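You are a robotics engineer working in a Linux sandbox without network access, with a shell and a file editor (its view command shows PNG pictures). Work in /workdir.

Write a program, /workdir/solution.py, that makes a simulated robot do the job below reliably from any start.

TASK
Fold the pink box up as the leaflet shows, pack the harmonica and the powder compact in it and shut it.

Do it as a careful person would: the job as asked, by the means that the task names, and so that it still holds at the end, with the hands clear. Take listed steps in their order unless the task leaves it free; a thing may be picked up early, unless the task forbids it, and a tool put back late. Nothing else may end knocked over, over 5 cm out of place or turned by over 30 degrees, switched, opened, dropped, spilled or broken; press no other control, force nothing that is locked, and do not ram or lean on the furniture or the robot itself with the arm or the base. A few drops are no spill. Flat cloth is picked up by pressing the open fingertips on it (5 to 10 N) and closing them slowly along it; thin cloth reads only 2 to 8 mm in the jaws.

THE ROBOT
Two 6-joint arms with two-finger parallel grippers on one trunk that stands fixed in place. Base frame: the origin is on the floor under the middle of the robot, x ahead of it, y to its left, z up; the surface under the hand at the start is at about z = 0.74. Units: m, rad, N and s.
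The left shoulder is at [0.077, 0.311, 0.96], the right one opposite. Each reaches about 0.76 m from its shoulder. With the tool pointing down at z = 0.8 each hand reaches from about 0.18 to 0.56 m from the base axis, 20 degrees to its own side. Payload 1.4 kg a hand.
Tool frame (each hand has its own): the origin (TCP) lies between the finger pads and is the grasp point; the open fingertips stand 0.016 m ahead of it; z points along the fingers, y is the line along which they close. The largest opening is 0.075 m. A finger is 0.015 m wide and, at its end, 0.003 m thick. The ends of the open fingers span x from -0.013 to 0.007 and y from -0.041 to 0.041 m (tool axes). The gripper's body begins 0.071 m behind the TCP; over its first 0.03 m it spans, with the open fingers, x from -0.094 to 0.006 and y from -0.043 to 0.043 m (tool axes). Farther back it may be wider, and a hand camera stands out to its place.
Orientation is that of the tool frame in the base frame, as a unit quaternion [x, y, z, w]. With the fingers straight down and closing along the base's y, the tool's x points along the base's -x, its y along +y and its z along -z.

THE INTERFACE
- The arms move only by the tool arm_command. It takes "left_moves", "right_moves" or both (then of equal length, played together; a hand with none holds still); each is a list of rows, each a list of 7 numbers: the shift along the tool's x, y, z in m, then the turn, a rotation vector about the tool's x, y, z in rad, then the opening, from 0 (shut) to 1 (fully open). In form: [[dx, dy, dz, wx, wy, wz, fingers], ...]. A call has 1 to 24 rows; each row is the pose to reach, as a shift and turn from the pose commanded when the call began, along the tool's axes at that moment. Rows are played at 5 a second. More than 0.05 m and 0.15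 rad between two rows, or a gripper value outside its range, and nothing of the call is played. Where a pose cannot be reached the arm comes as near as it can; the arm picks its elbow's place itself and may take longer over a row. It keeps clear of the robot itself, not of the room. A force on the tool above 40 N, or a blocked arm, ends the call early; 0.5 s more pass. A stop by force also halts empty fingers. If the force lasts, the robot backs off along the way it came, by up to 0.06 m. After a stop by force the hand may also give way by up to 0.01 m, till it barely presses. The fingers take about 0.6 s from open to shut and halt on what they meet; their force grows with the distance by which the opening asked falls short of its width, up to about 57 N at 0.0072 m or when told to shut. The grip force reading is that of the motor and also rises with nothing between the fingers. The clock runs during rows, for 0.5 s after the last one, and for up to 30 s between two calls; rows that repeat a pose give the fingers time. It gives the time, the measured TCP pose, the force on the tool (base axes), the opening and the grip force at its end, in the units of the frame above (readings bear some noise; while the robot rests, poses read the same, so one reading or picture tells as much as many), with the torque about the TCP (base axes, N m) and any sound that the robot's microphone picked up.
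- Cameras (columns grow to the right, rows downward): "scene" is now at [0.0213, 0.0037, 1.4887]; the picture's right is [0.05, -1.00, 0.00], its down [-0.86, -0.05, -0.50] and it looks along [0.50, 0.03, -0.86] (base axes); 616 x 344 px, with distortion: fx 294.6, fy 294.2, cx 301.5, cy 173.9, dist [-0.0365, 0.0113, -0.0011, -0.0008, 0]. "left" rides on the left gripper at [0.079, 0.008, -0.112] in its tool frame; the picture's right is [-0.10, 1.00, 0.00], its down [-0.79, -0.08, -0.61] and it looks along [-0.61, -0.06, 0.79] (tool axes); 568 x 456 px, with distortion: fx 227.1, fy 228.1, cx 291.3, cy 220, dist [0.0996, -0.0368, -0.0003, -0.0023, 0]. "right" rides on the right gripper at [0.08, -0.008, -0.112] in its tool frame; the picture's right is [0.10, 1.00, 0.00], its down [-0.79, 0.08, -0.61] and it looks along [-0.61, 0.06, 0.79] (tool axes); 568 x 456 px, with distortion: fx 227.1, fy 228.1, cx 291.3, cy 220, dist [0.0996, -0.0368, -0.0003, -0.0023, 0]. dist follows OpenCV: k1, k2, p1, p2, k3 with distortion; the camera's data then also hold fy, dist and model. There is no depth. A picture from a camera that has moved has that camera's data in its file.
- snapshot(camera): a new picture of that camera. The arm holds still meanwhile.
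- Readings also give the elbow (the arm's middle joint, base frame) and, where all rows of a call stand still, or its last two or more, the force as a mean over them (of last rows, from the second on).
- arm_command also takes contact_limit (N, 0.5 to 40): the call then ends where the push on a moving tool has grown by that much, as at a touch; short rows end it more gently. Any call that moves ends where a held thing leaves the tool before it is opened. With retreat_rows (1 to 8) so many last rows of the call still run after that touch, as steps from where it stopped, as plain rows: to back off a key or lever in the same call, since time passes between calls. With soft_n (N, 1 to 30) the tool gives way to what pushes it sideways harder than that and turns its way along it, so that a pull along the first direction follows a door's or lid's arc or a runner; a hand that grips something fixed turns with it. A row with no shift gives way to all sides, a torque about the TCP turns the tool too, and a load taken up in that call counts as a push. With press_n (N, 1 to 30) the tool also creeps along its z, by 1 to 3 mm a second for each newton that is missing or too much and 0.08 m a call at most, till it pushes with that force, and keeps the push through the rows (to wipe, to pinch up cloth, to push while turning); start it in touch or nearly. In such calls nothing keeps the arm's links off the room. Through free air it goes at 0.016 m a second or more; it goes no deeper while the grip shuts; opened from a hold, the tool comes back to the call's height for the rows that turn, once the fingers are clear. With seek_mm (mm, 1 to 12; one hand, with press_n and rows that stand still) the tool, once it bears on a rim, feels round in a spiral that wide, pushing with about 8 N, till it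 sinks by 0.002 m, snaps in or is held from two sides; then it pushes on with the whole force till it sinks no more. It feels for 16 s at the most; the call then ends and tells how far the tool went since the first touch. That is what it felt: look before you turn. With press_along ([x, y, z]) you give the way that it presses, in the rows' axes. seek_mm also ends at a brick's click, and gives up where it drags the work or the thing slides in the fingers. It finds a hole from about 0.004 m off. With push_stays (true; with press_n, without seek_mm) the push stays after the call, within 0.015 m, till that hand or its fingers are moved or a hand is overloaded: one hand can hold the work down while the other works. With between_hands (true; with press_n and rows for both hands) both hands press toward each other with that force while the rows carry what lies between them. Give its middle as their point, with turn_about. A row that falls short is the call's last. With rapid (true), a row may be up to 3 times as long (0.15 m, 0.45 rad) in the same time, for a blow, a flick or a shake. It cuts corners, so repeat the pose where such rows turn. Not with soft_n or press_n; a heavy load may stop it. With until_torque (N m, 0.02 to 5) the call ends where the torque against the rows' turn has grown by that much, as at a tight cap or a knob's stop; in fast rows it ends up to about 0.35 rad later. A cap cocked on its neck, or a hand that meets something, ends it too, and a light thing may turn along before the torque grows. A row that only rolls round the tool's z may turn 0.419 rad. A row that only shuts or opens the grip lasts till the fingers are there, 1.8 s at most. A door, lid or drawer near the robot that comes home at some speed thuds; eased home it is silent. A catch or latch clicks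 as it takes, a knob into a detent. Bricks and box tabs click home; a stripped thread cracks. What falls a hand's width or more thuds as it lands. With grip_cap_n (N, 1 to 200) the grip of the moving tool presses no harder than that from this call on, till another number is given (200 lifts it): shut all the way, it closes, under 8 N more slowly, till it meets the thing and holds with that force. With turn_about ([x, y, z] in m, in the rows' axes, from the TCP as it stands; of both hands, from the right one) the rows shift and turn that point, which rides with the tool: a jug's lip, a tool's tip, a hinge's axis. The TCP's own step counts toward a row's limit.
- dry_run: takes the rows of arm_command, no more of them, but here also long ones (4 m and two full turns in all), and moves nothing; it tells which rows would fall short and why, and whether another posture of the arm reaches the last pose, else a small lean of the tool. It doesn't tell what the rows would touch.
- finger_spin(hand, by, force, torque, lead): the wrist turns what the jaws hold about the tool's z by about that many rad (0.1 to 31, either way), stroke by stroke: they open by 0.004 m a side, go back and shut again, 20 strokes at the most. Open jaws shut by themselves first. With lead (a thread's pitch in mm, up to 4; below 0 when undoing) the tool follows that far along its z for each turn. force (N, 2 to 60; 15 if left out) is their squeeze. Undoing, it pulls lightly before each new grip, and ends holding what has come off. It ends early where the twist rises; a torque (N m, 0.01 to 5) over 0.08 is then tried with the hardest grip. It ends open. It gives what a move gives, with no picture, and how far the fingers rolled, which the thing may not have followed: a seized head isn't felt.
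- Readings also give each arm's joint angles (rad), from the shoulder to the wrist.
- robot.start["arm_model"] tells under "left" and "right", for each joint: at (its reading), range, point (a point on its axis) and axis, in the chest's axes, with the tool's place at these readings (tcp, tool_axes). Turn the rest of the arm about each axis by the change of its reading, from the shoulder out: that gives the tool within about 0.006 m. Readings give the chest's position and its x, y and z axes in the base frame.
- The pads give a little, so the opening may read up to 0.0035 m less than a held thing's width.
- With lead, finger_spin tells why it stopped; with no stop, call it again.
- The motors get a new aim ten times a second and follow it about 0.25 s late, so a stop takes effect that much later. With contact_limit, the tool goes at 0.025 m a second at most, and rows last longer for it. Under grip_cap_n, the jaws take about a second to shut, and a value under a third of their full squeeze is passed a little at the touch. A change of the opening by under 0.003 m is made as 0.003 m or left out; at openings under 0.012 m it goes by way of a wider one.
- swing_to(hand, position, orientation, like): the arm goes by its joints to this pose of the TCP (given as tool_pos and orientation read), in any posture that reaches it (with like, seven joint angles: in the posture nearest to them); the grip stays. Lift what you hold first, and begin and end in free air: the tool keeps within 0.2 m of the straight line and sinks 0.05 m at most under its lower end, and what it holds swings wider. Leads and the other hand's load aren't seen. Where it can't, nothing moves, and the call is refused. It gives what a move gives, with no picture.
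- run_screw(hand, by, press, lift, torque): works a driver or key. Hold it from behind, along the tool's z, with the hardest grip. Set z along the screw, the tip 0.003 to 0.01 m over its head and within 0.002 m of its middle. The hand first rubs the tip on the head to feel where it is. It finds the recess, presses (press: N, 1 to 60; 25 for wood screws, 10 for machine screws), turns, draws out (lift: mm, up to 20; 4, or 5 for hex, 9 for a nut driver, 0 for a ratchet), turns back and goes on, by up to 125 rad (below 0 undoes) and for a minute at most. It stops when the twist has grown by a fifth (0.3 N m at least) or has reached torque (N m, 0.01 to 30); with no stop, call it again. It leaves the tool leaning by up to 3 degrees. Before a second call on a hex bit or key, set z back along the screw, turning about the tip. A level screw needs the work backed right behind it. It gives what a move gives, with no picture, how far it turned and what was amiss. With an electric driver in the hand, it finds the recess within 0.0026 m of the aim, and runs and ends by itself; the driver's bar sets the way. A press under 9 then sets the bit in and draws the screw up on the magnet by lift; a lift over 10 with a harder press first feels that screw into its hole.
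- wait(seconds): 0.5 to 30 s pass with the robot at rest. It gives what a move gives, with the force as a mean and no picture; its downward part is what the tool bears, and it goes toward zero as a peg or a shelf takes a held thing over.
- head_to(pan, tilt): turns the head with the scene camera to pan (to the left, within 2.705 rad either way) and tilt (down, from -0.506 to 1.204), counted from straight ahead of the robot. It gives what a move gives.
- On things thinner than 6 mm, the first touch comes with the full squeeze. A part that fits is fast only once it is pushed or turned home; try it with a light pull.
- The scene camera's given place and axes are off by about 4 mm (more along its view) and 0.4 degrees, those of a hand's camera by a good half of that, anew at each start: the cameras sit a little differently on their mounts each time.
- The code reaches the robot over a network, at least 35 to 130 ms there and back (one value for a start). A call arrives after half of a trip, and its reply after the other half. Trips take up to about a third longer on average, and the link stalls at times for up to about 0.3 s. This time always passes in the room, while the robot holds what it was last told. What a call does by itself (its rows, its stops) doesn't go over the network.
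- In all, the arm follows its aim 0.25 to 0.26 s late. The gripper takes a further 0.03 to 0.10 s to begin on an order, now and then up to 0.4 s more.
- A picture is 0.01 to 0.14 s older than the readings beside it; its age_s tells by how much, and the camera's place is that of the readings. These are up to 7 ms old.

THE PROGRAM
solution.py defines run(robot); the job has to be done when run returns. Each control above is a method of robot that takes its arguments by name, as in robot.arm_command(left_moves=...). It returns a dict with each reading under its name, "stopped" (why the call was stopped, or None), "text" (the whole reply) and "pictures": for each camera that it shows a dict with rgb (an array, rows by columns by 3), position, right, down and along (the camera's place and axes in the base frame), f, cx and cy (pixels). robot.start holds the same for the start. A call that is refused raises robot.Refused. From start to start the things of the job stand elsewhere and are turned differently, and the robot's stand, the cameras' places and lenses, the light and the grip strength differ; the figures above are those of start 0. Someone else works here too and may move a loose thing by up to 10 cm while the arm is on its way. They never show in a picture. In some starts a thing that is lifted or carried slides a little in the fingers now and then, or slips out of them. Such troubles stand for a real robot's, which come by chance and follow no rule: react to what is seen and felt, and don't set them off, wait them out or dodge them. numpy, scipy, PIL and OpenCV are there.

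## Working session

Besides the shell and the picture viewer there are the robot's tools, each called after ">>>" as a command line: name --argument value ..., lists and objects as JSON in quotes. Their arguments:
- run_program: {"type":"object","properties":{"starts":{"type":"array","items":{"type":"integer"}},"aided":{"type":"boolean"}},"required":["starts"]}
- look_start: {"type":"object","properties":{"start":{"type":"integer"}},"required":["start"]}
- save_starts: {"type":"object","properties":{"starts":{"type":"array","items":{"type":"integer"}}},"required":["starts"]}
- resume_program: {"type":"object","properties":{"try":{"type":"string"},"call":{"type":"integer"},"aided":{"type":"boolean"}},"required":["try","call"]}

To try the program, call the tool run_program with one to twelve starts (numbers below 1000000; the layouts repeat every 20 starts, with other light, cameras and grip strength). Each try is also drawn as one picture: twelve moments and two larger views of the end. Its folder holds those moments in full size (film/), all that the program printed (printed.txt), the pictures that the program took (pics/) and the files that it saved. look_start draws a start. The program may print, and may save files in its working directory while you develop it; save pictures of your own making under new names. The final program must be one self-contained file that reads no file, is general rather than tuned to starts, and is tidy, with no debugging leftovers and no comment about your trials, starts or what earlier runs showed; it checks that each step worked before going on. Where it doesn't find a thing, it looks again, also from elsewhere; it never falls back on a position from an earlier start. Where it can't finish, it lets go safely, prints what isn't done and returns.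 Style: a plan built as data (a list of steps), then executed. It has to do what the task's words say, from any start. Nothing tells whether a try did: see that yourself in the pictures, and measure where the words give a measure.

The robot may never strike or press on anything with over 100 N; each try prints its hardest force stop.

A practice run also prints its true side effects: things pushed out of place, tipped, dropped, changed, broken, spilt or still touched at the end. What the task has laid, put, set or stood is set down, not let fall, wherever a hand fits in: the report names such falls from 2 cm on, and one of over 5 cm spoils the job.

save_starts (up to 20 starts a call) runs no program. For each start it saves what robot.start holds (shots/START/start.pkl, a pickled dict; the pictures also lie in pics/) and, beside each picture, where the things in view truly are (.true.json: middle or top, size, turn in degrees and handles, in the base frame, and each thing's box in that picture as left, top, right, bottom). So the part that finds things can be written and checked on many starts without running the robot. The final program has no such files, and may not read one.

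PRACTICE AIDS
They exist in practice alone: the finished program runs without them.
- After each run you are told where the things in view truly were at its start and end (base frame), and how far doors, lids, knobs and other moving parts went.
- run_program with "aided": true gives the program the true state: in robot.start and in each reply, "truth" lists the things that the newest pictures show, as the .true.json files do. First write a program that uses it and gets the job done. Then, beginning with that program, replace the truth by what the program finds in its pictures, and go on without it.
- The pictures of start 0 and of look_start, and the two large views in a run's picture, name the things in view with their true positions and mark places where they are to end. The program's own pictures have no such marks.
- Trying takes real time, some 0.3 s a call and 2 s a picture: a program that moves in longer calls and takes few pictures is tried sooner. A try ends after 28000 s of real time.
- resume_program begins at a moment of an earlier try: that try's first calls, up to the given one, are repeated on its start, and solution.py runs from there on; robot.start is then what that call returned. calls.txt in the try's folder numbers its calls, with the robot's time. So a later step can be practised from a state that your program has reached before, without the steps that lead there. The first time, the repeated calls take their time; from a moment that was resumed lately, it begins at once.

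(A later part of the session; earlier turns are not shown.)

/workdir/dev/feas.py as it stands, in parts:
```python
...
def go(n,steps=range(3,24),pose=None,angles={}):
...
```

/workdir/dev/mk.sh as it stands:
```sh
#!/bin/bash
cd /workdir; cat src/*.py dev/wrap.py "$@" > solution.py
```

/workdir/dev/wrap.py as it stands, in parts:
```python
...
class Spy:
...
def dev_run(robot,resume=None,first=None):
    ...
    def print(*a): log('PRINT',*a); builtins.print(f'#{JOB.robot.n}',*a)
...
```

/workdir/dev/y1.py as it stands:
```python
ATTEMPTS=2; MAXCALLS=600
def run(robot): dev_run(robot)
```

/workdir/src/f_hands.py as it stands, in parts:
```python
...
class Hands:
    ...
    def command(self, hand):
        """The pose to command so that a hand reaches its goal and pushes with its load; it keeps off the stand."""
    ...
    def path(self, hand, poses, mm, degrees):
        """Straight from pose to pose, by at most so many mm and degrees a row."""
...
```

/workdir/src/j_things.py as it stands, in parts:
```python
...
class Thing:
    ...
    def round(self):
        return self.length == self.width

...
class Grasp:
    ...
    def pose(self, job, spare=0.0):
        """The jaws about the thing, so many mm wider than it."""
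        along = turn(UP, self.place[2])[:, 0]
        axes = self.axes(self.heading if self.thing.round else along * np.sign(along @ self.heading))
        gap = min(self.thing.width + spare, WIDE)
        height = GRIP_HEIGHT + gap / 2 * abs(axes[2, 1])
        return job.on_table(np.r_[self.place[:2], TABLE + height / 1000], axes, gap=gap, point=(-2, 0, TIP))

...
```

```bash
cd /workdir; cat dev/feas.py; cat dev/wrap.py; cat dev/mock.py; cat dev/mc.sh; cat dev/mc.py
```

```text
"""python3 dev/feas.py x,y,yaw ... [steps=a:b] [v] : runs PLAN of solution.py kinematically at these box poses"""
import sys,types,os,itertools; sys.path.insert(0,'/workdir/dev')
from mock import *
os.makedirs('/tmp/mock',exist_ok=True); os.chdir('/tmp/mock')
M=types.ModuleType('sol'); sys.modules['sol']=M; G=M.__dict__; G['MOCK']=True
exec(compile(open('/workdir/solution.py').read().replace('miss > WORST_MISS','False'),'/workdir/solution.py','exec'),G)
VERB='v' in sys.argv; LIM={'high':-12,'miss':-2,'table':4,'limit':-10,'arms':14,'stand':-1,'clutter':20}
_s=G['Hands'].solve; BAD=[]
def solve(self,h,pose,seed=None):
    r=_s(self,h,pose,seed)
    if r[2]>3: BAD.append((round(r[2]),h[0],np.round(pose.at),np.round(pose.axes[:,2],2).tolist(),np.round(r[0],2).tolist()))
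    return r
G['Hands'].solve=solve
def go(n,steps=range(3,24),pose=None,angles={}):
    M=Mock(n,G); job=G['JOB']=G['Job'](G['Spy'](M)); G['OFFSET'][:2]=OFF[n]; T={t['name']:t for t in M.start['truth']}
    for k in('harmonica','powder compact'): G['PLACES'][k]=np.r_[T[k]['centre'][:2],np.radians(T[k]['yaw'])]
    G['make_room'](job,*G['PLAN'][3 if steps[0]<17 else 16].arguments)
    t=T['pink box']; job.belief.mean[:3]=job.work_place if steps[0]>4 else [*t['centre'][:2],np.radians(t['yaw'])]
    if pose: job.belief.mean[:3]=job.work_place=np.array([pose[0]/1000,pose[1]/1000,np.radians(pose[2])])
    for k,a in angles.items(): job.belief.mean[G['FOLD'][k]]=a
    for h in('left','right'): job.hands.park(h)
    out=[]
    for i in steps:
        step=G['PLAN'][i]; G['WORST'].clear(); BAD.clear()
        try: G['carry_out'](job,G['replace'](step,work=G['make_room']) if step.work.__name__=='make_room' else step)
        except G['Trouble'] as e: G['WORST']['T'+str(e)[:20]]=-99
        bad={k:v for k,v in G['WORST'].items() if v<LIM.get(k,0)}; out.append((i,bad))
        for k in bad if VERB else (): print('    ',i,k,bad[k],G['WHY'].get(k,''))
        if VERB and BAD: print('    ',i,len(BAD),*max(BAD,key=lambda b:b[0]))
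    return out
OFF=[(50,0),(0,-50),(-50,50),(0,-100),(0,50),(-50,50),(-50,-50),(0,100),(0,0),(-50,0),(0,0),(0,-50),(0,-50),(0,-50),(0,0),(-50,-50),(0,100),(-50,-50),(-50,0),(50,0)]
def show(pose,out): print(pose,' | '.join(f"{w} "+','.join(f'{k[0]}{v}' for k,v in b.items()) for w,b in out if b))

# ================================================================ DEV WRAPPER
import pickle, glob, time, traceback
exec(open('/workdir/dev/col.py').read().replace('K.fk(q)','K(q)'))
np.set_printoptions(precision=1, suppress=True, linewidth=200, legacy='1.25')
MOCK=globals().get('MOCK',False)
TRUE={'side+':'right side','side-':'left side','front ear+':'right front ear','front ear-':'left front ear','back ear+':'right back ear','back ear-':'left back ear','front':'front wall','rim':'wall top','inner':'inner wall','back':'back wall','lid':'lid','flap':'lid flap','wing+':'right lid wing','wing-':'left lid wing'}
BRIEF={n:n.replace('front ear','fe').replace('back ear','be').replace('side','s').replace('wing','w') for n in TRUE}
LOG=open('log.txt','w',buffering=1) if not MOCK else None
def log(*a):
    if LOG: LOG.write(' '.join(map(str,a))+'\n')
class Spy:
    def __init__(s,robot,n=0): s.robot=robot; s.start=robot.start; s.Refused=robot.Refused; s.n=n; s.truth=robot.start.get('truth',[]); s.log=[]
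    def __getattr__(s,name):
        def f(**k):
            if s.n>MAXCALLS: raise RuntimeError('too many calls')
            try: o=getattr(s.robot,name)(**k); s.n+=1
            except s.Refused as e: log('  REFUSED',name,str(e)[:200]); raise
            if name=='swing_to': log(f'  #{s.n} swing_to',k['hand'],np.round((np.array(o[k['hand']+'_tool_pos'])-k['position'])*1000),)
            if name=='snapshot': s.truth=o.get('truth',[])
            for l in o.get('text','').split('\n'):
                if any(w in l for w in ('sound','heard','out of reach','meet','click','thud')): log(f'  #{s.n} !',l[:150])
            if o.get('stopped'): log(f'  #{s.n} STOP',o['stopped'][:150])
            s.last=o; return o
        return f
def true_state(truth):
    a={}; box=None
    for t in truth:
        if t['name']=='pink box': box=t
        for n,tn in TRUE.items():
            if t['name']=='pink box '+tn: a[n]=t['now']
    return box,a
def tell(job,tag='',est=True):
    box,a=true_state(job.robot.truth); b=job.belief; e=b.angles(); s=f'#{job.robot.n} {tag}'
    if box: s+=f" box({box['centre'][0]*1000:.0f},{box['centre'][1]*1000:.0f},{box['yaw']:.0f}"+(f",tilt{box['tilt']}" if box['tilt'] else '')+')'
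    if box and est: s+=' err'+str((b.mean[:3]-[*box['centre'][:2],np.radians(box['yaw'])])*[1000,1000,57.3])
    if not box and est: s+=' bel'+str(b.mean[:3]*[1000,1000,57.3])+''.join(f' {BRIEF[n]}={e[n]:.0f}' for n in e if abs(e[n]-job.__dict__.setdefault('tolde',{}).get(n,0))>2); job.tolde=e
    old=job.__dict__.setdefault('told',{})
    for n in a:
        if abs(a[n]-old.get(n,0))>1.5 or est and abs(a[n]-e[n])>4: s+=f' {BRIEF[n]}={a[n]:.0f}'+(f'/{e[n]:.0f}' if est else ''); old[n]=a[n]
    for t in job.robot.truth:
        if t['name'] in('harmonica','powder compact'):
            c=np.array(t['centre'])*1000
            if np.linalg.norm(c-old.get(t['name'],0))>2: s+=f" {t['name'][:4]}{np.round(c)}y{t['yaw']:.0f}"+(f"t{t['tilt']}" if t.get('tilt') else ''); old[t['name']]=c
    log(s)
def peek(job,tag='',cam='scene'):
    if not MOCK: job.robot.snapshot(camera=cam); tell(job,tag,False)
def where(job,h,tag='',point=(0,0,16)):
    H=job.hands; p=H.pose(h,point); g=H.pose(h,point,H.goal[h])
    if not MOCK: log(f'#{job.robot.n} {tag} {h[0]} at',np.round(p.at).astype(int),'off',np.round(p.at-g.at).astype(int),'o',np.round(np.degrees(to_rotvec(p.axes@g.axes.T))).astype(int),'F',np.round(job.belief.box()[0].T@H.reading[h+'_force']).astype(int),f"gap {H.gap(h):.1f} g{H.reading[h+'_grip_force']:.0f}")
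_see=Belief.see; _fit=View.fit
def fit(self,*a):
    global QUALITY; r=_fit(self,*a); QUALITY=(len(r[2]),r[3]); return r
View.fit=fit
def see(self,camera,view,q,widest,*a):
    prior=(self.mean.copy(),self.cov.copy()); ag=_see(self,camera,view,q,widest,*a)
    JOB.robot.log.append(dict(n=JOB.robot.n,camera=camera,q=q,prior=prior,mean=self.mean.copy(),agree=ag,widest=widest,pic={k:v for k,v in JOB.robot.last['pictures'][camera].items() if k!='rgb'},truth=JOB.robot.truth))
    tell(JOB,f'{camera[0]}{QUALITY}'+('' if ag else ' REJECTED'))
    return ag
Belief.see=see
def logged(owner,name,fmt=lambda r:r):
    f=getattr(owner,name) if owner else globals()[name]
    def g(*a,**k): r=f(*a,**k); log('   ',name,fmt(r)); return r
    setattr(owner,name,g) if owner else globals().__setitem__(name,g)
_mm=lambda r:None if r is None else r*(1000,1000,57.3)
logged(None,'best_grasp',lambda g:(round(np.degrees(np.arctan2(g.heading[1],g.heading[0]))),g.pitch,g.roll)); logged(Thing,'seek',_mm); logged(None,'free_spot',_mm); logged(None,'middle_of_table',lambda r:round(r*1000)); logged(Belief,'likeliest_fold'); logged(Belief,'evidence',lambda r:round(float(r),2))
def hand_points(g):
    P=[(x,s*(g/2+t),z) for s in(-1,1) for z in(8,0,-15,-30,-42) for x in(6,np.interp(-z,[-16,15,30,42],[-6,-35,-55,-94])) for t in(0,3+(16-z)*.364*(x>0))]
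    return np.array(P+[(x,y,z) for x in(6,-94) for y in(-43,43) for z in(-55,-100)]+[(x,y,z) for x in(62,100) for y in(-21,21) for z in(-100,-130)],float)
WORST={}; WHY={}; OFFSET=np.zeros(3)
CLUTTER=np.array([[458,676,335,625,78],[458,676,-555,-265,52],[500,640,-520,-300,80],[220,450,407,600,44],[300,370,480,540,60],[220,436,-550,-320,32],[270,400,-490,-385,60],[680,800,-440,470,40],[705,800,-440,470,100],[740,800,-440,470,170],[780,900,-440,470,300]])
def gap_clutter(b,P):
    C=(np.vstack([b[0],P])-(0,0,TABLE))*1000-OFFSET; r=np.r_[b[1]*1000,np.zeros(len(P))]
    d=np.maximum(CLUTTER[:,None,[0,2,4]]*(1,1,-9)-C,C-CLUTTER[:,None,[1,3,4]])
    D=np.linalg.norm(np.maximum(d,0),axis=2)+np.minimum(d.max(2),0)-r; k,i=np.unravel_index(D.argmin(),D.shape); global CULPRIT; CULPRIT=(k,i-len(b[1]),np.round(C[i]+OFFSET)); return D.min()
def check(H,hand,path):
    def bl(h,q,g,f=NO_FLAW): return balls(lambda q:H.arms[h].pose(q,f)[::-1],q,g/75)
    def led(h,q,load): lead=load/STIFFNESS; return q+lead*.1/max(.1,np.linalg.norm(H.arms[h].pose(q+lead)[1]-H.arms[h].pose(q)[1]))
    oh=OTHER[hand]; o=bl(oh,H.goal[oh],H.opening[oh]); oc=bl(oh,led(oh,H.goal[oh],H.load[oh]),H.opening[oh])
    for q,load,g in path:
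        b=bl(hand,q,g); c=led(hand,q,load); bc=bl(hand,c,g); bt=bl(hand,q,g,H.belief.flaw(hand)); R,p=H.arms[hand].pose(q,H.belief.flaw(hand)); arm=H.arms[hand]
        for k,f in(('clutter',lambda:gap_clutter(bt,p+hand_points(g)@R.T/1000)),('arms',lambda:gap_arms(bc,o)*1000),('Arms',lambda:gap_arms(bc,oc)*1000),('stand',lambda:gap_stand(bc)*1000),('table',lambda:min((hand_points(g)@R.T)[:,2].min()+(p[2]-TABLE)*1000+8,(bt[0][-7:,2]-bt[1][-7:]-TABLE).min()*1000)),('limit',lambda:min((c-arm.low).min(),(arm.high-c).min())*573)):
            v=f()
            if v<WORST.get(k,999)-.5: P=H.pose(hand,q=q); WHY[k]=f"{hand[0]} at{np.round(P.at)} z{np.round(P.axes[:,2]*100)} g{g:.0f} "+(f"box{CULPRIT[0]} {hand_points(g)[CULPRIT[1]] if CULPRIT[1]>=0 else CULPRIT[1]} {CULPRIT[2]}" if k=='clutter' else f'ball {BALL}' if k=='stand' else f'{PAIR[:2]} '+' '.join(str(np.round(H.belief.box()[0].T@(c-H.belief.box()[1])*1000)) for c in PAIR[2:]) if k in('arms','Arms') else '')
            WORST[k]=min(WORST.get(k,999),round(v))
if MOCK:
    _play=Hands.play
    def play(self,paths,**k): [check(self,h,p) for h,p in paths.items()]; return _play(self,paths,**k)
    Hands.play=play
    _solve=Hands.solve
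    def solve(self,hand,pose,seed=None):
        r=_solve(self,hand,pose,seed); k='miss' if pose.at[2]<95 else 'high'; WORST[k]=min(WORST.get(k,999),-round(r[2])); return r
    Hands.solve=solve
    Hands.gap=lambda s,h:s.reading[h+"_finger_gap"]*1000+9
    Job.snap=lambda s,c:setattr(s,'sight',(c,None,None)); Job.viewpoint=lambda s:None
    Belief.see=lambda *a:True; Belief.see_fingertips=lambda *a:None; Belief.evidence=lambda *a:1.0; Belief.likeliest_fold=lambda *a:0
    holds=lambda *a:True; print=lambda *a:None; _n=[0]
    def is_packed(*a): _n[0]+=1; return _n[0]%2==0
    def clutter_map(job):
        P=MAP_POINTS*1000-OFFSET; return np.any([(P[...,0]>c[0])&(P[...,0]<c[1])&(P[...,1]>c[2])&(P[...,1]<c[3]) for c in CLUTTER],0).astype(np.uint8)
    PLACES={}
    def seek(s,*a): return PLACES[s.name]
    Thing.seek=seek
    def make_room(job,place,drift): job.work_place=(place+(0.038+OFFSET[1]/1000)*np.array(drift))*(1,1,np.pi/180)
    Hands.clicks=property(lambda s:2,lambda s,v:None)
    def search(self,view): t=true_state(JOB.robot.truth)[0]; self.mean[:3]=[*t['centre'][:2],np.radians(t['yaw'])]; return True
    Belief.search_box=search
def save_state(job,i):
    H=job.hands
    pickle.dump(dict(i=i,start=job.first,mean=job.belief.mean,cov=job.belief.cov,H={k:getattr(H,k) for k in('aim','goal','load','way','trim','opening','reading','clicks')},hold=next((k for k,v in globals().items() if v is job.hold and v is not None),None),
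        job={k:v for k,v in job.__dict__.items() if k not in('robot','belief','hands','sight','first','hold')}),open(f'state_{job.robot.n}.pkl','wb'))
FRESH=None; PEEK=(); STEP=0; LAST=99; MAXCALLS=640
def dev_run(robot,resume=None,first=None):
    global JOB,STEP
    spy=Spy(robot); i0=0
    if resume:
        S=pickle.load(open(glob.glob(f'/workdir/runs/{resume[0]}*/state_{resume[1]}.pkl')[0],'rb')); spy.start=S['start']; spy.n=resume[1]; i0=S['i'] if first is None else first
    JOB=job=Job(spy); job.first=spy.start
    if resume:
        job.belief.mean,job.belief.cov=S['mean'],S['cov']; job.hands.__dict__.update(S['H']); job.__dict__.update(S['job']); job.hold=globals()[S['hold']] if S.get('hold') else None
    if FRESH:
        job.hands.reading=robot.start; job.hold=None
        for h in HANDS: job.hands.give_up_goal(h); job.hands.aim_afresh(h); job.hands.opening[h]=job.hands.gap(h)
        if callable(FRESH): FRESH(job)
    try:
        for STEP in range(i0,min(len(PLAN),LAST+1)):
            log(f'== {STEP} {PLAN[STEP].goal} @{spy.n} t={job.hands.reading["clock"]}'); save_state(job,STEP)
            if not achieve(job,PLAN[STEP]): print('GAVE UP',STEP); break
        else: log(f'== end @{spy.n} t={job.hands.reading["clock"]}'); save_state(job,STEP+1); print('reached the end',spy.n)
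        withdraw(job); peek(job,'final')
    except Exception as e: print('CRASH in',STEP,traceback.format_exc()[-700:])
    pickle.dump(spy.log,open('looks.pkl','wb'))
if not MOCK:
    import builtins,sys
    def print(*a): log('PRINT',*a); builtins.print(f'#{JOB.robot.n}',*a)
    _move=Hands.move
    def move(self,hand,*poses,**k):
        f=sys._getframe(1); name=f.f_code.co_name
        for part in [[p] for p in poses] if name in SPLIT else [poses]:
            try: _move(self,hand,*part,**k)
            finally: where(JOB,hand,f'{name}:{f.f_lineno-f.f_code.co_firstlineno}',part[-1].point)
            if name in SPLIT or STEP in PEEK and part[-1].at[2]<150 and name not in('let_go','touch_down'): peek(JOB,'   ',hand if name in HANDCAM else 'scene')
    Hands.move=move
    _both=Hands.move_both
    def both(self,poses,mm):
        try: _both(self,poses,mm)
        finally: [where(JOB,h,'both'+str(np.round(p.push).astype(int))) for h,p in poses.items()]
    Hands.move_both=both
SPLIT=HANDCAM=()
import sys,pickle,json,numpy as np,os
from scipy.spatial.transform import Rotation as Rot
sys.path.insert(0,'/workdir/dev')
class Refused(Exception): pass
class Mock:
    Refused=Refused
    def __init__(s,n,G):
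        s.G=G; s.start=pickle.load(open(f'/workdir/shots/{n}/start.pkl','rb'))
        s.start['truth']=json.load(open(f'/workdir/shots/{n}/pics/000_scene.true.json'))['things']
        s.o={k:v for k,v in s.start.items() if k not in('pictures','arm_model')}; s.o['stopped']=None; s.o['text']=''; s.n=0; s.rows=0
    def arm_command(s,left_moves=None,right_moves=None,**k):
        s.n+=1; H=s.G['JOB'].hands
        for h,m in(('left',left_moves),('right',right_moves)):
            if not m: continue
            s.rows+=len(m); assert len(m)<=24; a=np.zeros(7); a[[0,1,3,4,5,6]]=H.goal[h]; s.o[h+'_joint angles']=list(a); s.o[h+'_finger_gap']=H.opening[h]/1000; s.o[h+"_grip_force"]=10
        return dict(s.o)
    def swing_to(s,**k): s.n+=1; return dict(s.o)
    def wait(s,seconds): s.n+=1; return dict(s.o)
    def head_to(s,pan,tilt): s.n+=1; return dict(s.o)
    def snapshot(s,camera): s.n+=1; return dict(pictures={camera:None},truth=s.start['truth'],text='',stopped=None)
if __name__=='__main__':
    os.makedirs('/tmp/mock',exist_ok=True); os.chdir('/tmp/mock'); import types; M=types.ModuleType('sol'); sys.modules['sol']=M; G=M.__dict__; G['MOCK']=True; exec(compile(open('/workdir/solution.py').read(),'/workdir/solution.py','exec'),G)
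    for n in sys.argv[1:]: r=Mock(int(n),G); G['run'](r); print('start',n,'calls',r.n,'rows',r.rows)
#!/bin/bash
# dev/mc.sh steps keys runprefix [v]
cd /workdir/dev; export OMP_NUM_THREADS=1; R=($(cd ../runs; ls -d $3*)); h=$((${#R[@]}/2))
python3 mc.py $1 $2 ${R[@]:0:$h} $4 > /tmp/a1.txt 2>&1 & python3 mc.py $1 $2 ${R[@]:$h} $4 > /tmp/a2.txt 2>&1; wait; cat /tmp/a1.txt /tmp/a2.txt
"""python3 dev/mc.py steps keys run... : read-space clearances with the flaws and box poses of real runs"""
from feas import *
import glob,re
G['MAXCALLS']=1e9
def mc(run,steps,keys):
    d=sorted(glob.glob(f'/workdir/runs/{run}*'))[-1]; n=int(d.split('start')[1])%20; out=[]
    S={}
    for f in glob.glob(d+'/state_*.pkl'): s=pickle.load(open(f,'rb')); S[s['i']]=s
    for i in steps:
        if i not in S: continue
        s=S[i]; M=Mock(n,G); M.start=s['start']; M.start.setdefault('truth',[]); M.o.update(s['H']['reading']); job=G['JOB']=G['Job'](G['Spy'](M)); G['OFFSET'][:2]=OFF[n]
        job.belief.mean,job.belief.cov=s['mean'],s['cov']; job.hands.__dict__.update({k:v for k,v in s['H'].items() if k!='clicks'}); job.__dict__.update(s['job']); job.hold=G[s['hold']] if s.get('hold') else None
        if HOOK: HOOK(job,i)
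        G['WORST'].clear()
        try: G['carry_out'](job,G['PLAN'][i])
        except G['Trouble'] as e: pass
        out.append(f'{i}:'+' '.join(f"{k[0]}{G['WORST'].get(k)}"+(' ['+G['WHY'].get(k,'')+']' if VERB else '') for k in keys))
    print(run,' | '.join(out),flush=True)
HOOK=None
if __name__=='__main__':
    for run in [a for a in sys.argv[3:] if a!='v']: mc(run,list(map(int,sys.argv[1].split(','))),sys.argv[2].split(','))
```

```bash
cd /workdir; export OMP_NUM_THREADS=1; dev/mk.sh dev/y1.py; cd dev; cat > /tmp/t1.py <<'E'
import sys; sys.path.insert(0,'/workdir/dev')
from feas import *
G['MAXCALLS']=1e9
np.set_printoptions(precision=2,suppress=True,linewidth=200)
_play=G['Hands'].play
def play(self,paths,**k):
    r=_play(self,paths,**k)
    if 'left' in paths:
        q=self.goal['left']; ax,p,g=self.command('left'); p0=self.arms['left'].pose(q)[1]
        print(q, p, 'shift',np.round((p-p0)*1000), 'z',ax[:,2], 'x', ax[:,0])
    return r
G['Hands'].play=play
go(13,[20],pose=(373,-106,-6),angles={'side+':90,'side-':90,'front':90,'rim':88,'inner':92,'wing+':95,'wing-':95,'flap':70})
A=G['JOB'].hands.arms['left']; print(A.low,A.high,A.points)
E
python /tmp/t1.py; grep -h "out of reach\|meet" ../runs/*/log.txt | cut -c1-200 | sort | uniq -c | sort -rn | head -20
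```

```text
[-0.21  0.07  1.72  1.36  1.57 -0.21] [0.3  0.36 0.99] shift [ 0. -2.  4.] z [ 0.01 -0.   -1.  ] x [-1.   -0.   -0.01]
[-0.21  0.07  1.72  1.36  1.57 -0.21] [0.3  0.36 0.99] shift [ 0. -2.  4.] z [ 0.01 -0.   -1.  ] x [-1.   -0.   -0.01]
[-0.3   0.11  1.51  1.51  1.57 -0.3 ] [0.3  0.39 1.03] shift [ 1.  1. -1.] z [ 0.01 -0.   -1.  ] x [-1.    0.   -0.01]
[-0.21  0.07  1.72  1.36  1.57 -0.21] [0.3  0.36 0.99] shift [-0. -2.  1.] z [ 0.01 -0.   -1.  ] x [-1.   -0.   -0.01]
[ 0.71  0.46  1.68  1.1   1.5  -0.97] [0.32 0.1  0.87] shift [ 0. -3. -3.] z [-0.13  0.01 -0.99] x [ 0.11  0.99 -0.01]
[ 0.71  0.53  1.77  0.94  1.5  -0.97] [0.32 0.11 0.82] shift [-3.  0. -5.] z [-0.14  0.02 -0.99] x [0.11 0.99 0.  ]
[ 0.71  0.6   1.82  0.82  1.5  -0.97] [0.32 0.11 0.79] shift [-4.  0. -5.] z [-0.14  0.02 -0.99] x [0.11 0.99 0.  ]
[ 0.71  0.6   1.82  0.82  1.5  -0.97] [0.32 0.11 0.79] shift [-4.  0. -5.] z [-0.14  0.02 -0.99] x [0.11 0.99 0.  ]
[ 0.97  0.58  1.43  1.1   1.57 -0.75] [ 0.31 -0.02  0.89] shift [  1. -16.  -1.] z [ 0.02 -0.08 -1.  ] x [ 0.15  0.99 -0.07]
[ 0.82  0.49  1.7   0.97  1.54 -0.83] [0.32 0.07 0.86] shift [ 0. -0.  2.] z [-0.03 -0.02 -1.  ] x [ 0.09  1.   -0.02]
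[ 0.82  0.43  1.5   1.22  1.54 -0.84] [0.32 0.07 0.93] shift [ 1. -1.  5.] z [-0.03 -0.02 -1.  ] x [ 0.09  1.   -0.02]
[-0.21  0.07  1.72  1.36  1.57 -0.21] [0.3  0.36 0.99] shift [-3.  1.  2.] z [ 0.    0.01 -1.  ] x [-1.   -0.01 -0.  ]
[-2.58 -1.54  0.03 -1.54  0.03 -2.06] [3.02 2.06 3.05 1.54 3.11 2.06] [[0.06 0.3  0.92]
 [0.08 0.31 0.96]
 [0.1  0.32 1.22]
 [0.32 0.44 1.19]
 [0.36 0.46 1.12]
 [0.32 0.44 1.08]]
      5 PRINT Trouble while trying to fold the near side up: the left arm was stopped: a pose is out of reach
      2 PRINT Trouble while trying to fold the near back ear in: the left arm was stopped: a pose is out of reach
      2 PRINT Trouble while trying to fold the far side up: the left arm was stopped: a pose is out of reach
      1 PRINT Trouble while trying to raise the back wall and the lid: the left arm was stopped: a pose is out of reach
      1 PRINT Trouble while trying to fold the near wing: the left arm was stopped: a pose is out of reach
      1   #99 ! left hand out of reach, approached as far as the arm can: row 12 (row 12: the arm would meet the other arm; short by 0.013 m and 0.035 rad)
      1   #83 ! left hand out of reach, approached as far as the arm can: row 8 (row 8: the arm would meet the robot's body; short by 0.016 m and 0.07 rad)
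      1   #78 ! left hand out of reach, approached as far as the arm can: row 1 (row 1: the arm would meet the other arm; short by 0.027 m and 0.035 rad)
      1   #67 ! left hand out of reach, approached as far as the arm can: row 8 (row 8: the arm would meet the robot's body; short by 0.017 m and 0.07 rad)
      1   #350 ! left hand out of reach, approached as far as the arm can: row 13 (row 13: the arm would meet the other arm; short by 0.008 m and 0.0 rad)
      1   #287 ! left hand out of reach, approached as far as the arm can: row 9 (row 9: the arm would meet the robot's body; short by 0.003 m and 0.017 rad)
      1   #207 ! left hand out of reach, approached as far as the arm can: row 1 (row 1: the arm would meet the robot's body; short by 0.028 m and 0.017 rad)
      1   #204 ! left hand out of reach, approached as far as the arm can: row 4 (row 4: the arm would meet the robot's body; short by 0.003 m and 0.0 rad)
      1   #178 ! left hand out of reach, approached as far as the arm can: row 1 (row 1: the arm would meet the other arm; short by 0.008 m and 0.017 rad)
      1   #117 ! left hand out of reach, approached as far as the arm can: row 12 (row 12: the arm would meet the other arm; short by 0.014 m and 0.035 rad)
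      1   #108 ! left hand out of reach, approached as far as the arm can: row 12 (row 12: the arm would meet the other arm; short by 0.014 m and 0.035 rad)
```

```bash
cd /workdir; cat > dev/y1.py <<'E'
ATTEMPTS=3; MAXCALLS=700
def run(robot): dev_run(robot)
E
sed -i "s/log(f'  #{s.n} !',l\[:150\])/log(f'  #{s.n} !',l[:260])/" dev/wrap.py; dev/mk.sh dev/y1.py
```

```text
(no output)
```

>>> run_program --starts '[133,153,123,125,126]' --aided true

```text
start 133: the program ran to its end; ended at 801 s after 474 calls; force stops 0; side effects: none; picture: runs/108_start133/film.png
truly, at the start (base frame, m): pink box middle [0.373, -0.081, 0.741], turned 12.0 degrees; harmonica middle [0.581, 0.203, 0.749], turned 152.0 degrees; pink box inside top [0.373, -0.08, 0.743], turned 12.0 degrees; powder compact middle [0.572, -0.249, 0.748], turned -73.0 degrees; cedar block middle [0.295, -0.485, 0.779], turned -73.0 degrees; brush middle [0.37, -0.485, 0.784], turned -88.0 degrees; cedar ring middle [0.335, 0.455, 0.79], turned -81.0 degrees; folded grey shorts middle [0.336, -0.482, 0.763], turned -89.0 degrees; folded black shorts middle [0.323, -0.492, 0.747], turned -91.0 degrees; folded orange t-shirt middle [0.336, 0.46, 0.771], turned -89.0 degrees; folded red t-shirt middle [0.335, 0.452, 0.75], turned -91.0 degrees; pink box lid flap middle [0.309, 0.215, 0.741], turned to 0.0 degrees (shut 90.0, open 0.0); green t-shirt middle [0.57, -0.451, 0.776], its own corners (two of the hem, then the upper outer ends) [[0.491, -0.455, 0.745], [0.563, -0.447, 0.745], [0.619, -0.549, 0.745], [0.515, -0.374, 0.745]], the middle of its top edge [0.654, -0.474, 0.749], 21% lying open; white tray middle [0.567, -0.46, 0.765], turned -90.0 degrees; blue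 shorts middle [0.571, 0.43, 0.775], its own corners (two of the hem, then the upper outer ends) [[0.522, 0.446, 0.745], [0.564, 0.33, 0.745], [0.605, 0.379, 0.745], [0.602, 0.423, 0.745]], the middle of its top edge [0.665, 0.459, 0.749], 26% lying open; tub middle [0.567, 0.43, 0.777], turned -90.0 degrees
truly, at the end (base frame, m): pink box middle [0.378, -0.104, 0.741], turned -7.0 degrees; harmonica middle [0.377, -0.073, 0.752], turned 174.0 degrees; powder compact middle [0.373, -0.127, 0.751], turned 52.0 degrees; cedar ring middle [0.335, 0.455, 0.79], turned -81.0 degrees; cedar block middle [0.295, -0.485, 0.779], turned -73.0 degrees; folded orange t-shirt middle [0.336, 0.46, 0.771], turned -89.0 degrees; brush middle [0.37, -0.485, 0.784], turned -88.0 degrees; folded grey shorts middle [0.336, -0.482, 0.763], turned -89.0 degrees; folded red t-shirt middle [0.335, 0.452, 0.75], turned -91.0 degrees; folded black shorts middle [0.323, -0.492, 0.747], turned -91.0 degrees; pink box wall top middle [0.37, -0.177, 0.801], turned to 88.1 degrees (shut 90.0, open 0.0); pink box left front ear middle [0.318, -0.171, 0.771], turned to 89.6 degrees (shut 90.0, open 0.0); pink box front wall middle [0.369, -0.18, 0.771], turned to 89.5 degrees (shut 90.0, open 0.0); pink box inner wall middle [0.37, -0.173, 0.772], turned to 91.2 degrees (shut 90.0, open 0.0); pink box lid flap middle [0.371, -0.168, 0.775], turned to 87.6 degrees (shut 90.0, open 0.0); pink box lid middle [0.379, -0.097, 0.8], turned to 92.3 degrees (shut 90.0, open 0.0)
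truly, parts that move: pink box lid flap turns from 90 (shut) to 0 (open) degrees: 0 at the start, 0 to 139 on the way, 87.6 at the end; pink box left front ear turns from 90 (shut) to 0 (open) degrees: -0 at the start, -34.2 to 162.4 on the way, 89.6 at the end; pink box inner wall turns from 90 (shut) to 0 (open) degrees: -0 at the start, -0 to 103 on the way, 91.2 at the end; pink box wall top turns from 90 (shut) to 0 (open) degrees: -0 at the start, -0.4 to 93.2 on the way, 88.1 at the end; pink box front wall turns from 90 (shut) to 0 (open) degrees: -0 at the start, -1.1 to 90.7 on the way, 89.5 at the end; pink box back wall turns from 90 (shut) to 0 (open) degrees: -0 at the start, -1.4 to 90.4 on the way, 87.9 at the end; pink box lid turns from 90 (shut) to 0 (open) degrees: 0 at the start, -7.8 to 93.4 on the way, 92.3 at the end; pink box right back ear turns from 90 (shut) to 0 (open) degrees: 0 at the start, -36.8 to 172.1 on the way, 89.5 at the end
#354 Trouble while trying to raise the back wall and the lid: the left arm was stopped: a pose is out of reach
#379 Trouble while trying to raise the back wall and the lid: the left arm was stopped: a pose is out of reach
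#473 reached the end 473

start 153: the program ran to its end; ended at 779 s after 457 calls; force stops 1, the hardest at 40 N; side effects: none; picture: runs/108_start153/film.png
truly, at the start (base frame, m): pink box middle [0.373, -0.082, 0.741], turned 12.0 degrees; harmonica middle [0.581, 0.203, 0.749], turned 152.0 degrees; pink box inside top [0.373, -0.08, 0.743], turned 12.0 degrees; powder compact middle [0.572, -0.249, 0.748], turned -73.0 degrees; cedar ring middle [0.335, 0.455, 0.79], turned -81.0 degrees; cedar block middle [0.295, -0.485, 0.779], turned -73.0 degrees; folded orange t-shirt middle [0.336, 0.46, 0.771], turned -89.0 degrees; brush middle [0.37, -0.485, 0.784], turned -88.0 degrees; folded grey shorts middle [0.336, -0.482, 0.763], turned -89.0 degrees; folded red t-shirt middle [0.335, 0.452, 0.75], turned -91.0 degrees; folded black shorts middle [0.323, -0.492, 0.747], turned -91.0 degrees; pink box lid flap middle [0.309, 0.215, 0.741], turned to 0.0 degrees (shut 90.0, open 0.0); blue shorts middle [0.571, 0.43, 0.775], its own corners (two of the hem, then the upper outer ends) [[0.522, 0.446, 0.745], [0.564, 0.33, 0.745], [0.605, 0.378, 0.745], [0.602, 0.423, 0.745]], the middle of its top edge [0.665, 0.459, 0.749], 26% lying open; tub middle [0.567, 0.43, 0.777], turned -90.0 degrees; pink box left front ear middle [0.286, -0.205, 0.741], turned to -0.0 degrees (shut 90.0, open 0.0); pink box inner wall middle [0.409, -0.249, 0.741], turned to -0.0 degrees (shut 90.0, open 0.0)
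truly, at the end (base frame, m): pink box middle [0.374, -0.098, 0.741], turned -5.0 degrees; harmonica middle [0.371, -0.068, 0.752], turned 175.0 degrees; powder compact middle [0.367, -0.124, 0.751], turned 53.0 degrees; cedar ring middle [0.335, 0.455, 0.79], turned -81.0 degrees; cedar block middle [0.295, -0.485, 0.779], turned -73.0 degrees; folded orange t-shirt middle [0.336, 0.46, 0.771], turned -89.0 degrees; brush middle [0.37, -0.485, 0.784], turned -88.0 degrees; folded grey shorts middle [0.336, -0.482, 0.763], turned -89.0 degrees; folded red t-shirt middle [0.335, 0.452, 0.75], turned -91.0 degrees; folded black shorts middle [0.323, -0.492, 0.747], turned -91.0 degrees; pink box wall top middle [0.368, -0.172, 0.801], turned to 90.1 degrees (shut 90.0, open 0.0); pink box left front ear middle [0.316, -0.167, 0.771], turned to 89.6 degrees (shut 90.0, open 0.0); pink box front wall middle [0.367, -0.175, 0.771], turned to 89.5 degrees (shut 90.0, open 0.0); pink box inner wall middle [0.368, -0.168, 0.771], turned to 89.2 degrees (shut 90.0, open 0.0); pink box lid flap middle [0.368, -0.163, 0.775], turned to 87.5 degrees (shut 90.0, open 0.0); pink box lid middle [0.374, -0.091, 0.8], turned to 92.3 degrees (shut 90.0, open 0.0)
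truly, parts that move: pink box lid flap turns from 90 (shut) to 0 (open) degrees: 0 at the start, 0 to 141.7 on the way, 87.5 at the end; pink box left front ear turns from 90 (shut) to 0 (open) degrees: -0 at the start, -29.4 to 162.5 on the way, 89.6 at the end; pink box inner wall turns from 90 (shut) to 0 (open) degrees: -0 at the start, -0 to 102.8 on the way, 89.2 at the end; pink box wall top turns from 90 (shut) to 0 (open) degrees: -0 at the start, -0.5 to 96.9 on the way, 90.1 at the end; pink box front wall turns from 90 (shut) to 0 (open) degrees: -0 at the start, -1.1 to 90.9 on the way, 89.5 at the end; pink box back wall turns from 90 (shut) to 0 (open) degrees: -0 at the start, -0.9 to 90.5 on the way, 87.9 at the end; pink box lid turns from 90 (shut) to 0 (open) degrees: 0 at the start, -4.5 to 93.8 on the way, 92.3 at the end; pink box right back ear turns from 90 (shut) to 0 (open) degrees: 0 at the start, -32.8 to 172.1 on the way, 89.5 at the end
#79 Trouble while trying to fold the near side up: the left arm was stopped: stopped in row 3 (left hand): the force on the tool passed its limit at 40 N (the readings are from after the stop); the commanded pose is now the measured one
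#456 reached the end 456

start 123: the program ran to its end; ended at 706 s after 422 calls; force stops 0; side effects: none; picture: runs/108_start123/film.png
truly, at the start (base frame, m): pink box middle [0.347, -0.032, 0.741], turned -8.0 degrees; harmonica middle [0.588, 0.159, 0.749], turned -125.0 degrees; pink box inside top [0.347, -0.031, 0.743], turned -8.0 degrees; powder compact middle [0.582, -0.267, 0.748], turned -119.0 degrees; cedar ring middle [0.335, 0.405, 0.79], turned -81.0 degrees; folded orange t-shirt middle [0.336, 0.41, 0.771], turned -89.0 degrees; folded red t-shirt middle [0.335, 0.402, 0.75], turned -91.0 degrees; cedar block middle [0.295, -0.535, 0.779], turned -73.0 degrees; brush middle [0.37, -0.535, 0.784], turned -88.0 degrees; folded grey shorts middle [0.336, -0.532, 0.763], turned -89.0 degrees; folded black shorts middle [0.323, -0.542, 0.747], turned -91.0 degrees; pink box lid flap middle [0.389, 0.268, 0.741], turned to 0.0 degrees (shut 90.0, open 0.0); pink box left lid wing middle [0.278, 0.19, 0.741], turned to 0.0 degrees (shut 90.0, open 0.0); blue shorts middle [0.571, 0.38, 0.775], its own corners (two of the hem, then the upper outer ends) [[0.522, 0.396, 0.745], [0.564, 0.28, 0.745], [0.605, 0.328, 0.745], [0.602, 0.373, 0.745]], the middle of its top edge [0.665, 0.409, 0.749], 26% lying open; tub middle [0.567, 0.38, 0.777], turned -90.0 degrees; pink box lid middle [0.376, 0.173, 0.741], turned to 0.0 degrees (shut 90.0, open 0.0)
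truly, at the end (base frame, m): pink box middle [0.375, -0.142, 0.741], turned -5.0 degrees; harmonica middle [0.382, -0.113, 0.752], turned 175.0 degrees; powder compact middle [0.372, -0.168, 0.751], turned -53.0 degrees; cedar ring middle [0.335, 0.405, 0.79], turned -81.0 degrees; folded orange t-shirt middle [0.336, 0.41, 0.771], turned -89.0 degrees; folded red t-shirt middle [0.335, 0.402, 0.75], turned -91.0 degrees; pink box wall top middle [0.369, -0.215, 0.801], turned to 90.0 degrees (shut 90.0, open 0.0); pink box left front ear middle [0.317, -0.211, 0.771], turned to 89.6 degrees (shut 90.0, open 0.0); pink box front wall middle [0.369, -0.218, 0.771], turned to 89.5 degrees (shut 90.0, open 0.0); pink box lid flap middle [0.37, -0.207, 0.775], turned to 87.5 degrees (shut 90.0, open 0.0); pink box inner wall middle [0.37, -0.211, 0.771], turned to 89.3 degrees (shut 90.0, open 0.0); cedar block middle [0.295, -0.535, 0.779], turned -73.0 degrees; brush middle [0.37, -0.535, 0.784], turned -88.0 degrees; folded grey shorts middle [0.336, -0.532, 0.763], turned -89.0 degrees; folded black shorts middle [0.323, -0.542, 0.747], turned -91.0 degrees; pink box lid middle [0.376, -0.135, 0.8], turned to 92.4 degrees (shut 90.0, open 0.0)
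truly, parts that move: pink box lid flap turns from 90 (shut) to 0 (open) degrees: 0 at the start, 0 to 141.6 on the way, 87.5 at the end; pink box left lid wing turns from 90 (shut) to 0 (open) degrees: 0 at the start, 0 to 172 on the way, 91.5 at the end; pink box lid turns from 90 (shut) to 0 (open) degrees: 0 at the start, -4.9 to 93.2 on the way, 92.4 at the end; pink box inner wall turns from 90 (shut) to 0 (open) degrees: -0 at the start, -0 to 104.1 on the way, 89.3 at the end; pink box wall top turns from 90 (shut) to 0 (open) degrees: -0 at the start, -0.4 to 96.4 on the way, 90 at the end; pink box front wall turns from 90 (shut) to 0 (open) degrees: -0 at the start, -1.4 to 90.8 on the way, 89.5 at the end; pink box back wall turns from 90 (shut) to 0 (open) degrees: -0 at the start, -2.3 to 90.5 on the way, 87.9 at the end; pink box left back ear turns from 90 (shut) to 0 (open) degrees: 0 at the start, -35.7 to 172.1 on the way, 90.2 at the end
#38 Trouble while trying to make room for the blank: the harmonica is not to be seen
#421 reached the end 421

start 125: the program ran to its end; ended at 764 s after 445 calls; force stops 0; side effects: none; picture: runs/108_start125/film.png
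truly, at the start (base frame, m): pink box middle [0.324, -0.017, 0.741], turned 27.0 degrees; harmonica middle [0.487, 0.274, 0.749], turned -79.0 degrees; pink box inside top [0.323, -0.015, 0.743], turned 27.0 degrees; powder compact middle [0.518, -0.156, 0.748], turned -71.0 degrees; cedar ring middle [0.285, 0.555, 0.79], turned -81.0 degrees; brush middle [0.32, -0.385, 0.784], turned -88.0 degrees; cedar block middle [0.245, -0.385, 0.779], turned -73.0 degrees; folded orange t-shirt middle [0.286, 0.56, 0.771], turned -89.0 degrees; folded grey shorts middle [0.286, -0.382, 0.763], turned -89.0 degrees; folded red t-shirt middle [0.285, 0.552, 0.75], turned -91.0 degrees; folded black shorts middle [0.273, -0.392, 0.747], turned -91.0 degrees; pink box lid flap middle [0.186, 0.254, 0.741], turned to 0.0 degrees (shut 90.0, open 0.0); blue shorts middle [0.521, 0.53, 0.775], its own corners (two of the hem, then the upper outer ends) [[0.472, 0.546, 0.745], [0.514, 0.43, 0.745], [0.555, 0.478, 0.745], [0.552, 0.523, 0.745]], the middle of its top edge [0.615, 0.559, 0.749], 26% lying open; green t-shirt middle [0.52, -0.351, 0.776], its own corners (two of the hem, then the upper outer ends) [[0.441, -0.355, 0.745], [0.513, -0.347, 0.745], [0.569, -0.449, 0.745], [0.465, -0.274, 0.745]], the middle of its top edge [0.604, -0.374, 0.749], 21% lying open; tub middle [0.517, 0.53, 0.777], turned -90.0 degrees; pink box right lid wing middle [0.317, 0.216, 0.741], turned to 0.0 degrees (shut 90.0, open 0.0)
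truly, at the end (base frame, m): pink box middle [0.37, -0.022, 0.741], turned -4.0 degrees; harmonica middle [0.367, 0.01, 0.752], turned -5.0 degrees; powder compact middle [0.367, -0.045, 0.751], turned 95.0 degrees; brush middle [0.32, -0.385, 0.784], turned -88.0 degrees; cedar block middle [0.245, -0.385, 0.779], turned -73.0 degrees; folded grey shorts middle [0.286, -0.382, 0.763], turned -89.0 degrees; folded black shorts middle [0.273, -0.392, 0.747], turned -91.0 degrees; cedar ring middle [0.285, 0.555, 0.79], turned -81.0 degrees; folded orange t-shirt middle [0.286, 0.56, 0.771], turned -89.0 degrees; folded red t-shirt middle [0.285, 0.552, 0.75], turned -91.0 degrees; green t-shirt middle [0.52, -0.351, 0.776], its own corners (two of the hem, then the upper outer ends) [[0.441, -0.355, 0.745], [0.513, -0.347, 0.745], [0.569, -0.449, 0.745], [0.465, -0.274, 0.745]], the middle of its top edge [0.604, -0.374, 0.749], 21% lying open; white tray middle [0.517, -0.36, 0.765], turned -90.0 degrees; pink box wall top middle [0.364, -0.095, 0.8], turned to 91.0 degrees (shut 90.0, open 0.0); pink box left front ear middle [0.312, -0.091, 0.771], turned to 89.6 degrees (shut 90.0, open 0.0); pink box front wall middle [0.364, -0.098, 0.771], turned to 89.5 degrees (shut 90.0, open 0.0); pink box inner wall middle [0.365, -0.091, 0.771], turned to 88.3 degrees (shut 90.0, open 0.0)
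truly, parts that move: pink box lid flap turns from 90 (shut) to 0 (open) degrees: 0 at the start, 0 to 140.2 on the way, 87.7 at the end; pink box right lid wing turns from 90 (shut) to 0 (open) degrees: 0 at the start, 0 to 172 on the way, 97.6 at the end; pink box left front ear turns from 90 (shut) to 0 (open) degrees: -0 at the start, -36.6 to 162.5 on the way, 89.6 at the end; pink box inner wall turns from 90 (shut) to 0 (open) degrees: -0 at the start, -0 to 101.8 on the way, 88.3 at the end; pink box wall top turns from 90 (shut) to 0 (open) degrees: -0 at the start, -0.4 to 96.9 on the way, 91 at the end; pink box lid turns from 90 (shut) to 0 (open) degrees: -0 at the start, -7 to 93.9 on the way, 92.1 at the end; pink box back wall turns from 90 (shut) to 0 (open) degrees: -0 at the start, -1.6 to 90.5 on the way, 87.9 at the end; pink box right back ear turns from 90 (shut) to 0 (open) degrees: 0 at the start, -30.6 to 172 on the way, 89.5 at the end
#444 reached the end 444

start 126: the program ran to its end; ended at 828 s after 470 calls; force stops 0; side effects: none; picture: runs/108_start126/film.png
truly, at the start (base frame, m): pink box middle [0.325, -0.097, 0.741], turned 26.0 degrees; harmonica middle [0.525, 0.135, 0.749], turned 163.0 degrees; pink box inside top [0.324, -0.096, 0.743], turned 26.0 degrees; powder compact middle [0.547, -0.206, 0.748], turned -85.0 degrees; cedar ring middle [0.285, 0.455, 0.79], turned -81.0 degrees; brush middle [0.32, -0.485, 0.784], turned -88.0 degrees; cedar block middle [0.245, -0.485, 0.779], turned -73.0 degrees; folded orange t-shirt middle [0.286, 0.46, 0.771], turned -89.0 degrees; folded grey shorts middle [0.286, -0.482, 0.763], turned -89.0 degrees; folded red t-shirt middle [0.285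, 0.452, 0.75], turned -91.0 degrees; folded black shorts middle [0.273, -0.492, 0.747], turned -91.0 degrees; blue shorts middle [0.521, 0.43, 0.775], its own corners (two of the hem, then the upper outer ends) [[0.472, 0.446, 0.745], [0.514, 0.33, 0.745], [0.555, 0.379, 0.745], [0.552, 0.423, 0.745]], the middle of its top edge [0.615, 0.459, 0.749], 26% lying open; tub middle [0.517, 0.43, 0.777], turned -90.0 degrees; green t-shirt middle [0.52, -0.451, 0.776], its own corners (two of the hem, then the upper outer ends) [[0.441, -0.455, 0.745], [0.513, -0.447, 0.745], [0.569, -0.549, 0.745], [0.465, -0.374, 0.745]], the middle of its top edge [0.604, -0.474, 0.749], 21% lying open; white tray middle [0.517, -0.46, 0.765], turned -90.0 degrees; pink box left front ear middle [0.272, -0.239, 0.741], turned to -0.0 degrees (shut 90.0, open 0.0)
truly, at the end (base frame, m): pink box middle [0.375, -0.097, 0.741], turned -4.0 degrees; harmonica middle [0.374, -0.071, 0.752], turned 176.0 degrees; powder compact middle [0.371, -0.124, 0.751], turned 81.0 degrees; cedar ring middle [0.285, 0.455, 0.79], turned -81.0 degrees; folded orange t-shirt middle [0.286, 0.46, 0.771], turned -89.0 degrees; brush middle [0.32, -0.485, 0.784], turned -88.0 degrees; cedar block middle [0.245, -0.485, 0.779], turned -73.0 degrees; folded grey shorts middle [0.286, -0.482, 0.763], turned -89.0 degrees; folded red t-shirt middle [0.285, 0.452, 0.75], turned -91.0 degrees; folded black shorts middle [0.273, -0.492, 0.747], turned -91.0 degrees; pink box wall top middle [0.37, -0.17, 0.801], turned to 87.7 degrees (shut 90.0, open 0.0); pink box left front ear middle [0.318, -0.167, 0.771], turned to 89.6 degrees (shut 90.0, open 0.0); pink box front wall middle [0.37, -0.174, 0.771],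 turned to 89.5 degrees (shut 90.0, open 0.0); pink box inner wall middle [0.37, -0.167, 0.772], turned to 91.6 degrees (shut 90.0, open 0.0); pink box lid flap middle [0.37, -0.162, 0.774], turned to 87.2 degrees (shut 90.0, open 0.0); blue shorts middle [0.521, 0.43, 0.775], its own corners (two of the hem, then the upper outer ends) [[0.472, 0.446, 0.745], [0.514, 0.33, 0.745], [0.555, 0.379, 0.745], [0.552, 0.423, 0.745]], the middle of its top edge [0.615, 0.459, 0.749], 26% lying open
truly, parts that move: pink box left front ear turns from 90 (shut) to 0 (open) degrees: -0 at the start, -35.4 to 162.1 on the way, 89.6 at the end; pink box inner wall turns from 90 (shut) to 0 (open) degrees: -0 at the start, -0 to 103.7 on the way, 91.6 at the end; pink box wall top turns from 90 (shut) to 0 (open) degrees: -0 at the start, -0.4 to 98 on the way, 87.7 at the end; pink box front wall turns from 90 (shut) to 0 (open) degrees: -0 at the start, -0.9 to 90.5 on the way, 89.5 at the end; pink box right back ear turns from 90 (shut) to 0 (open) degrees: 0 at the start, -32.1 to 172.1 on the way, 89.5 at the end; pink box right lid wing turns from 90 (shut) to 0 (open) degrees: 0 at the start, 0 to 172 on the way, 97.8 at the end; pink box back wall turns from 90 (shut) to 0 (open) degrees: -0 at the start, -2.2 to 90.5 on the way, 87.9 at the end; pink box lid turns from 90 (shut) to 0 (open) degrees: -0 at the start, -1.1 to 92.7 on the way, 92.7 at the end
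#469 reached the end 469
```

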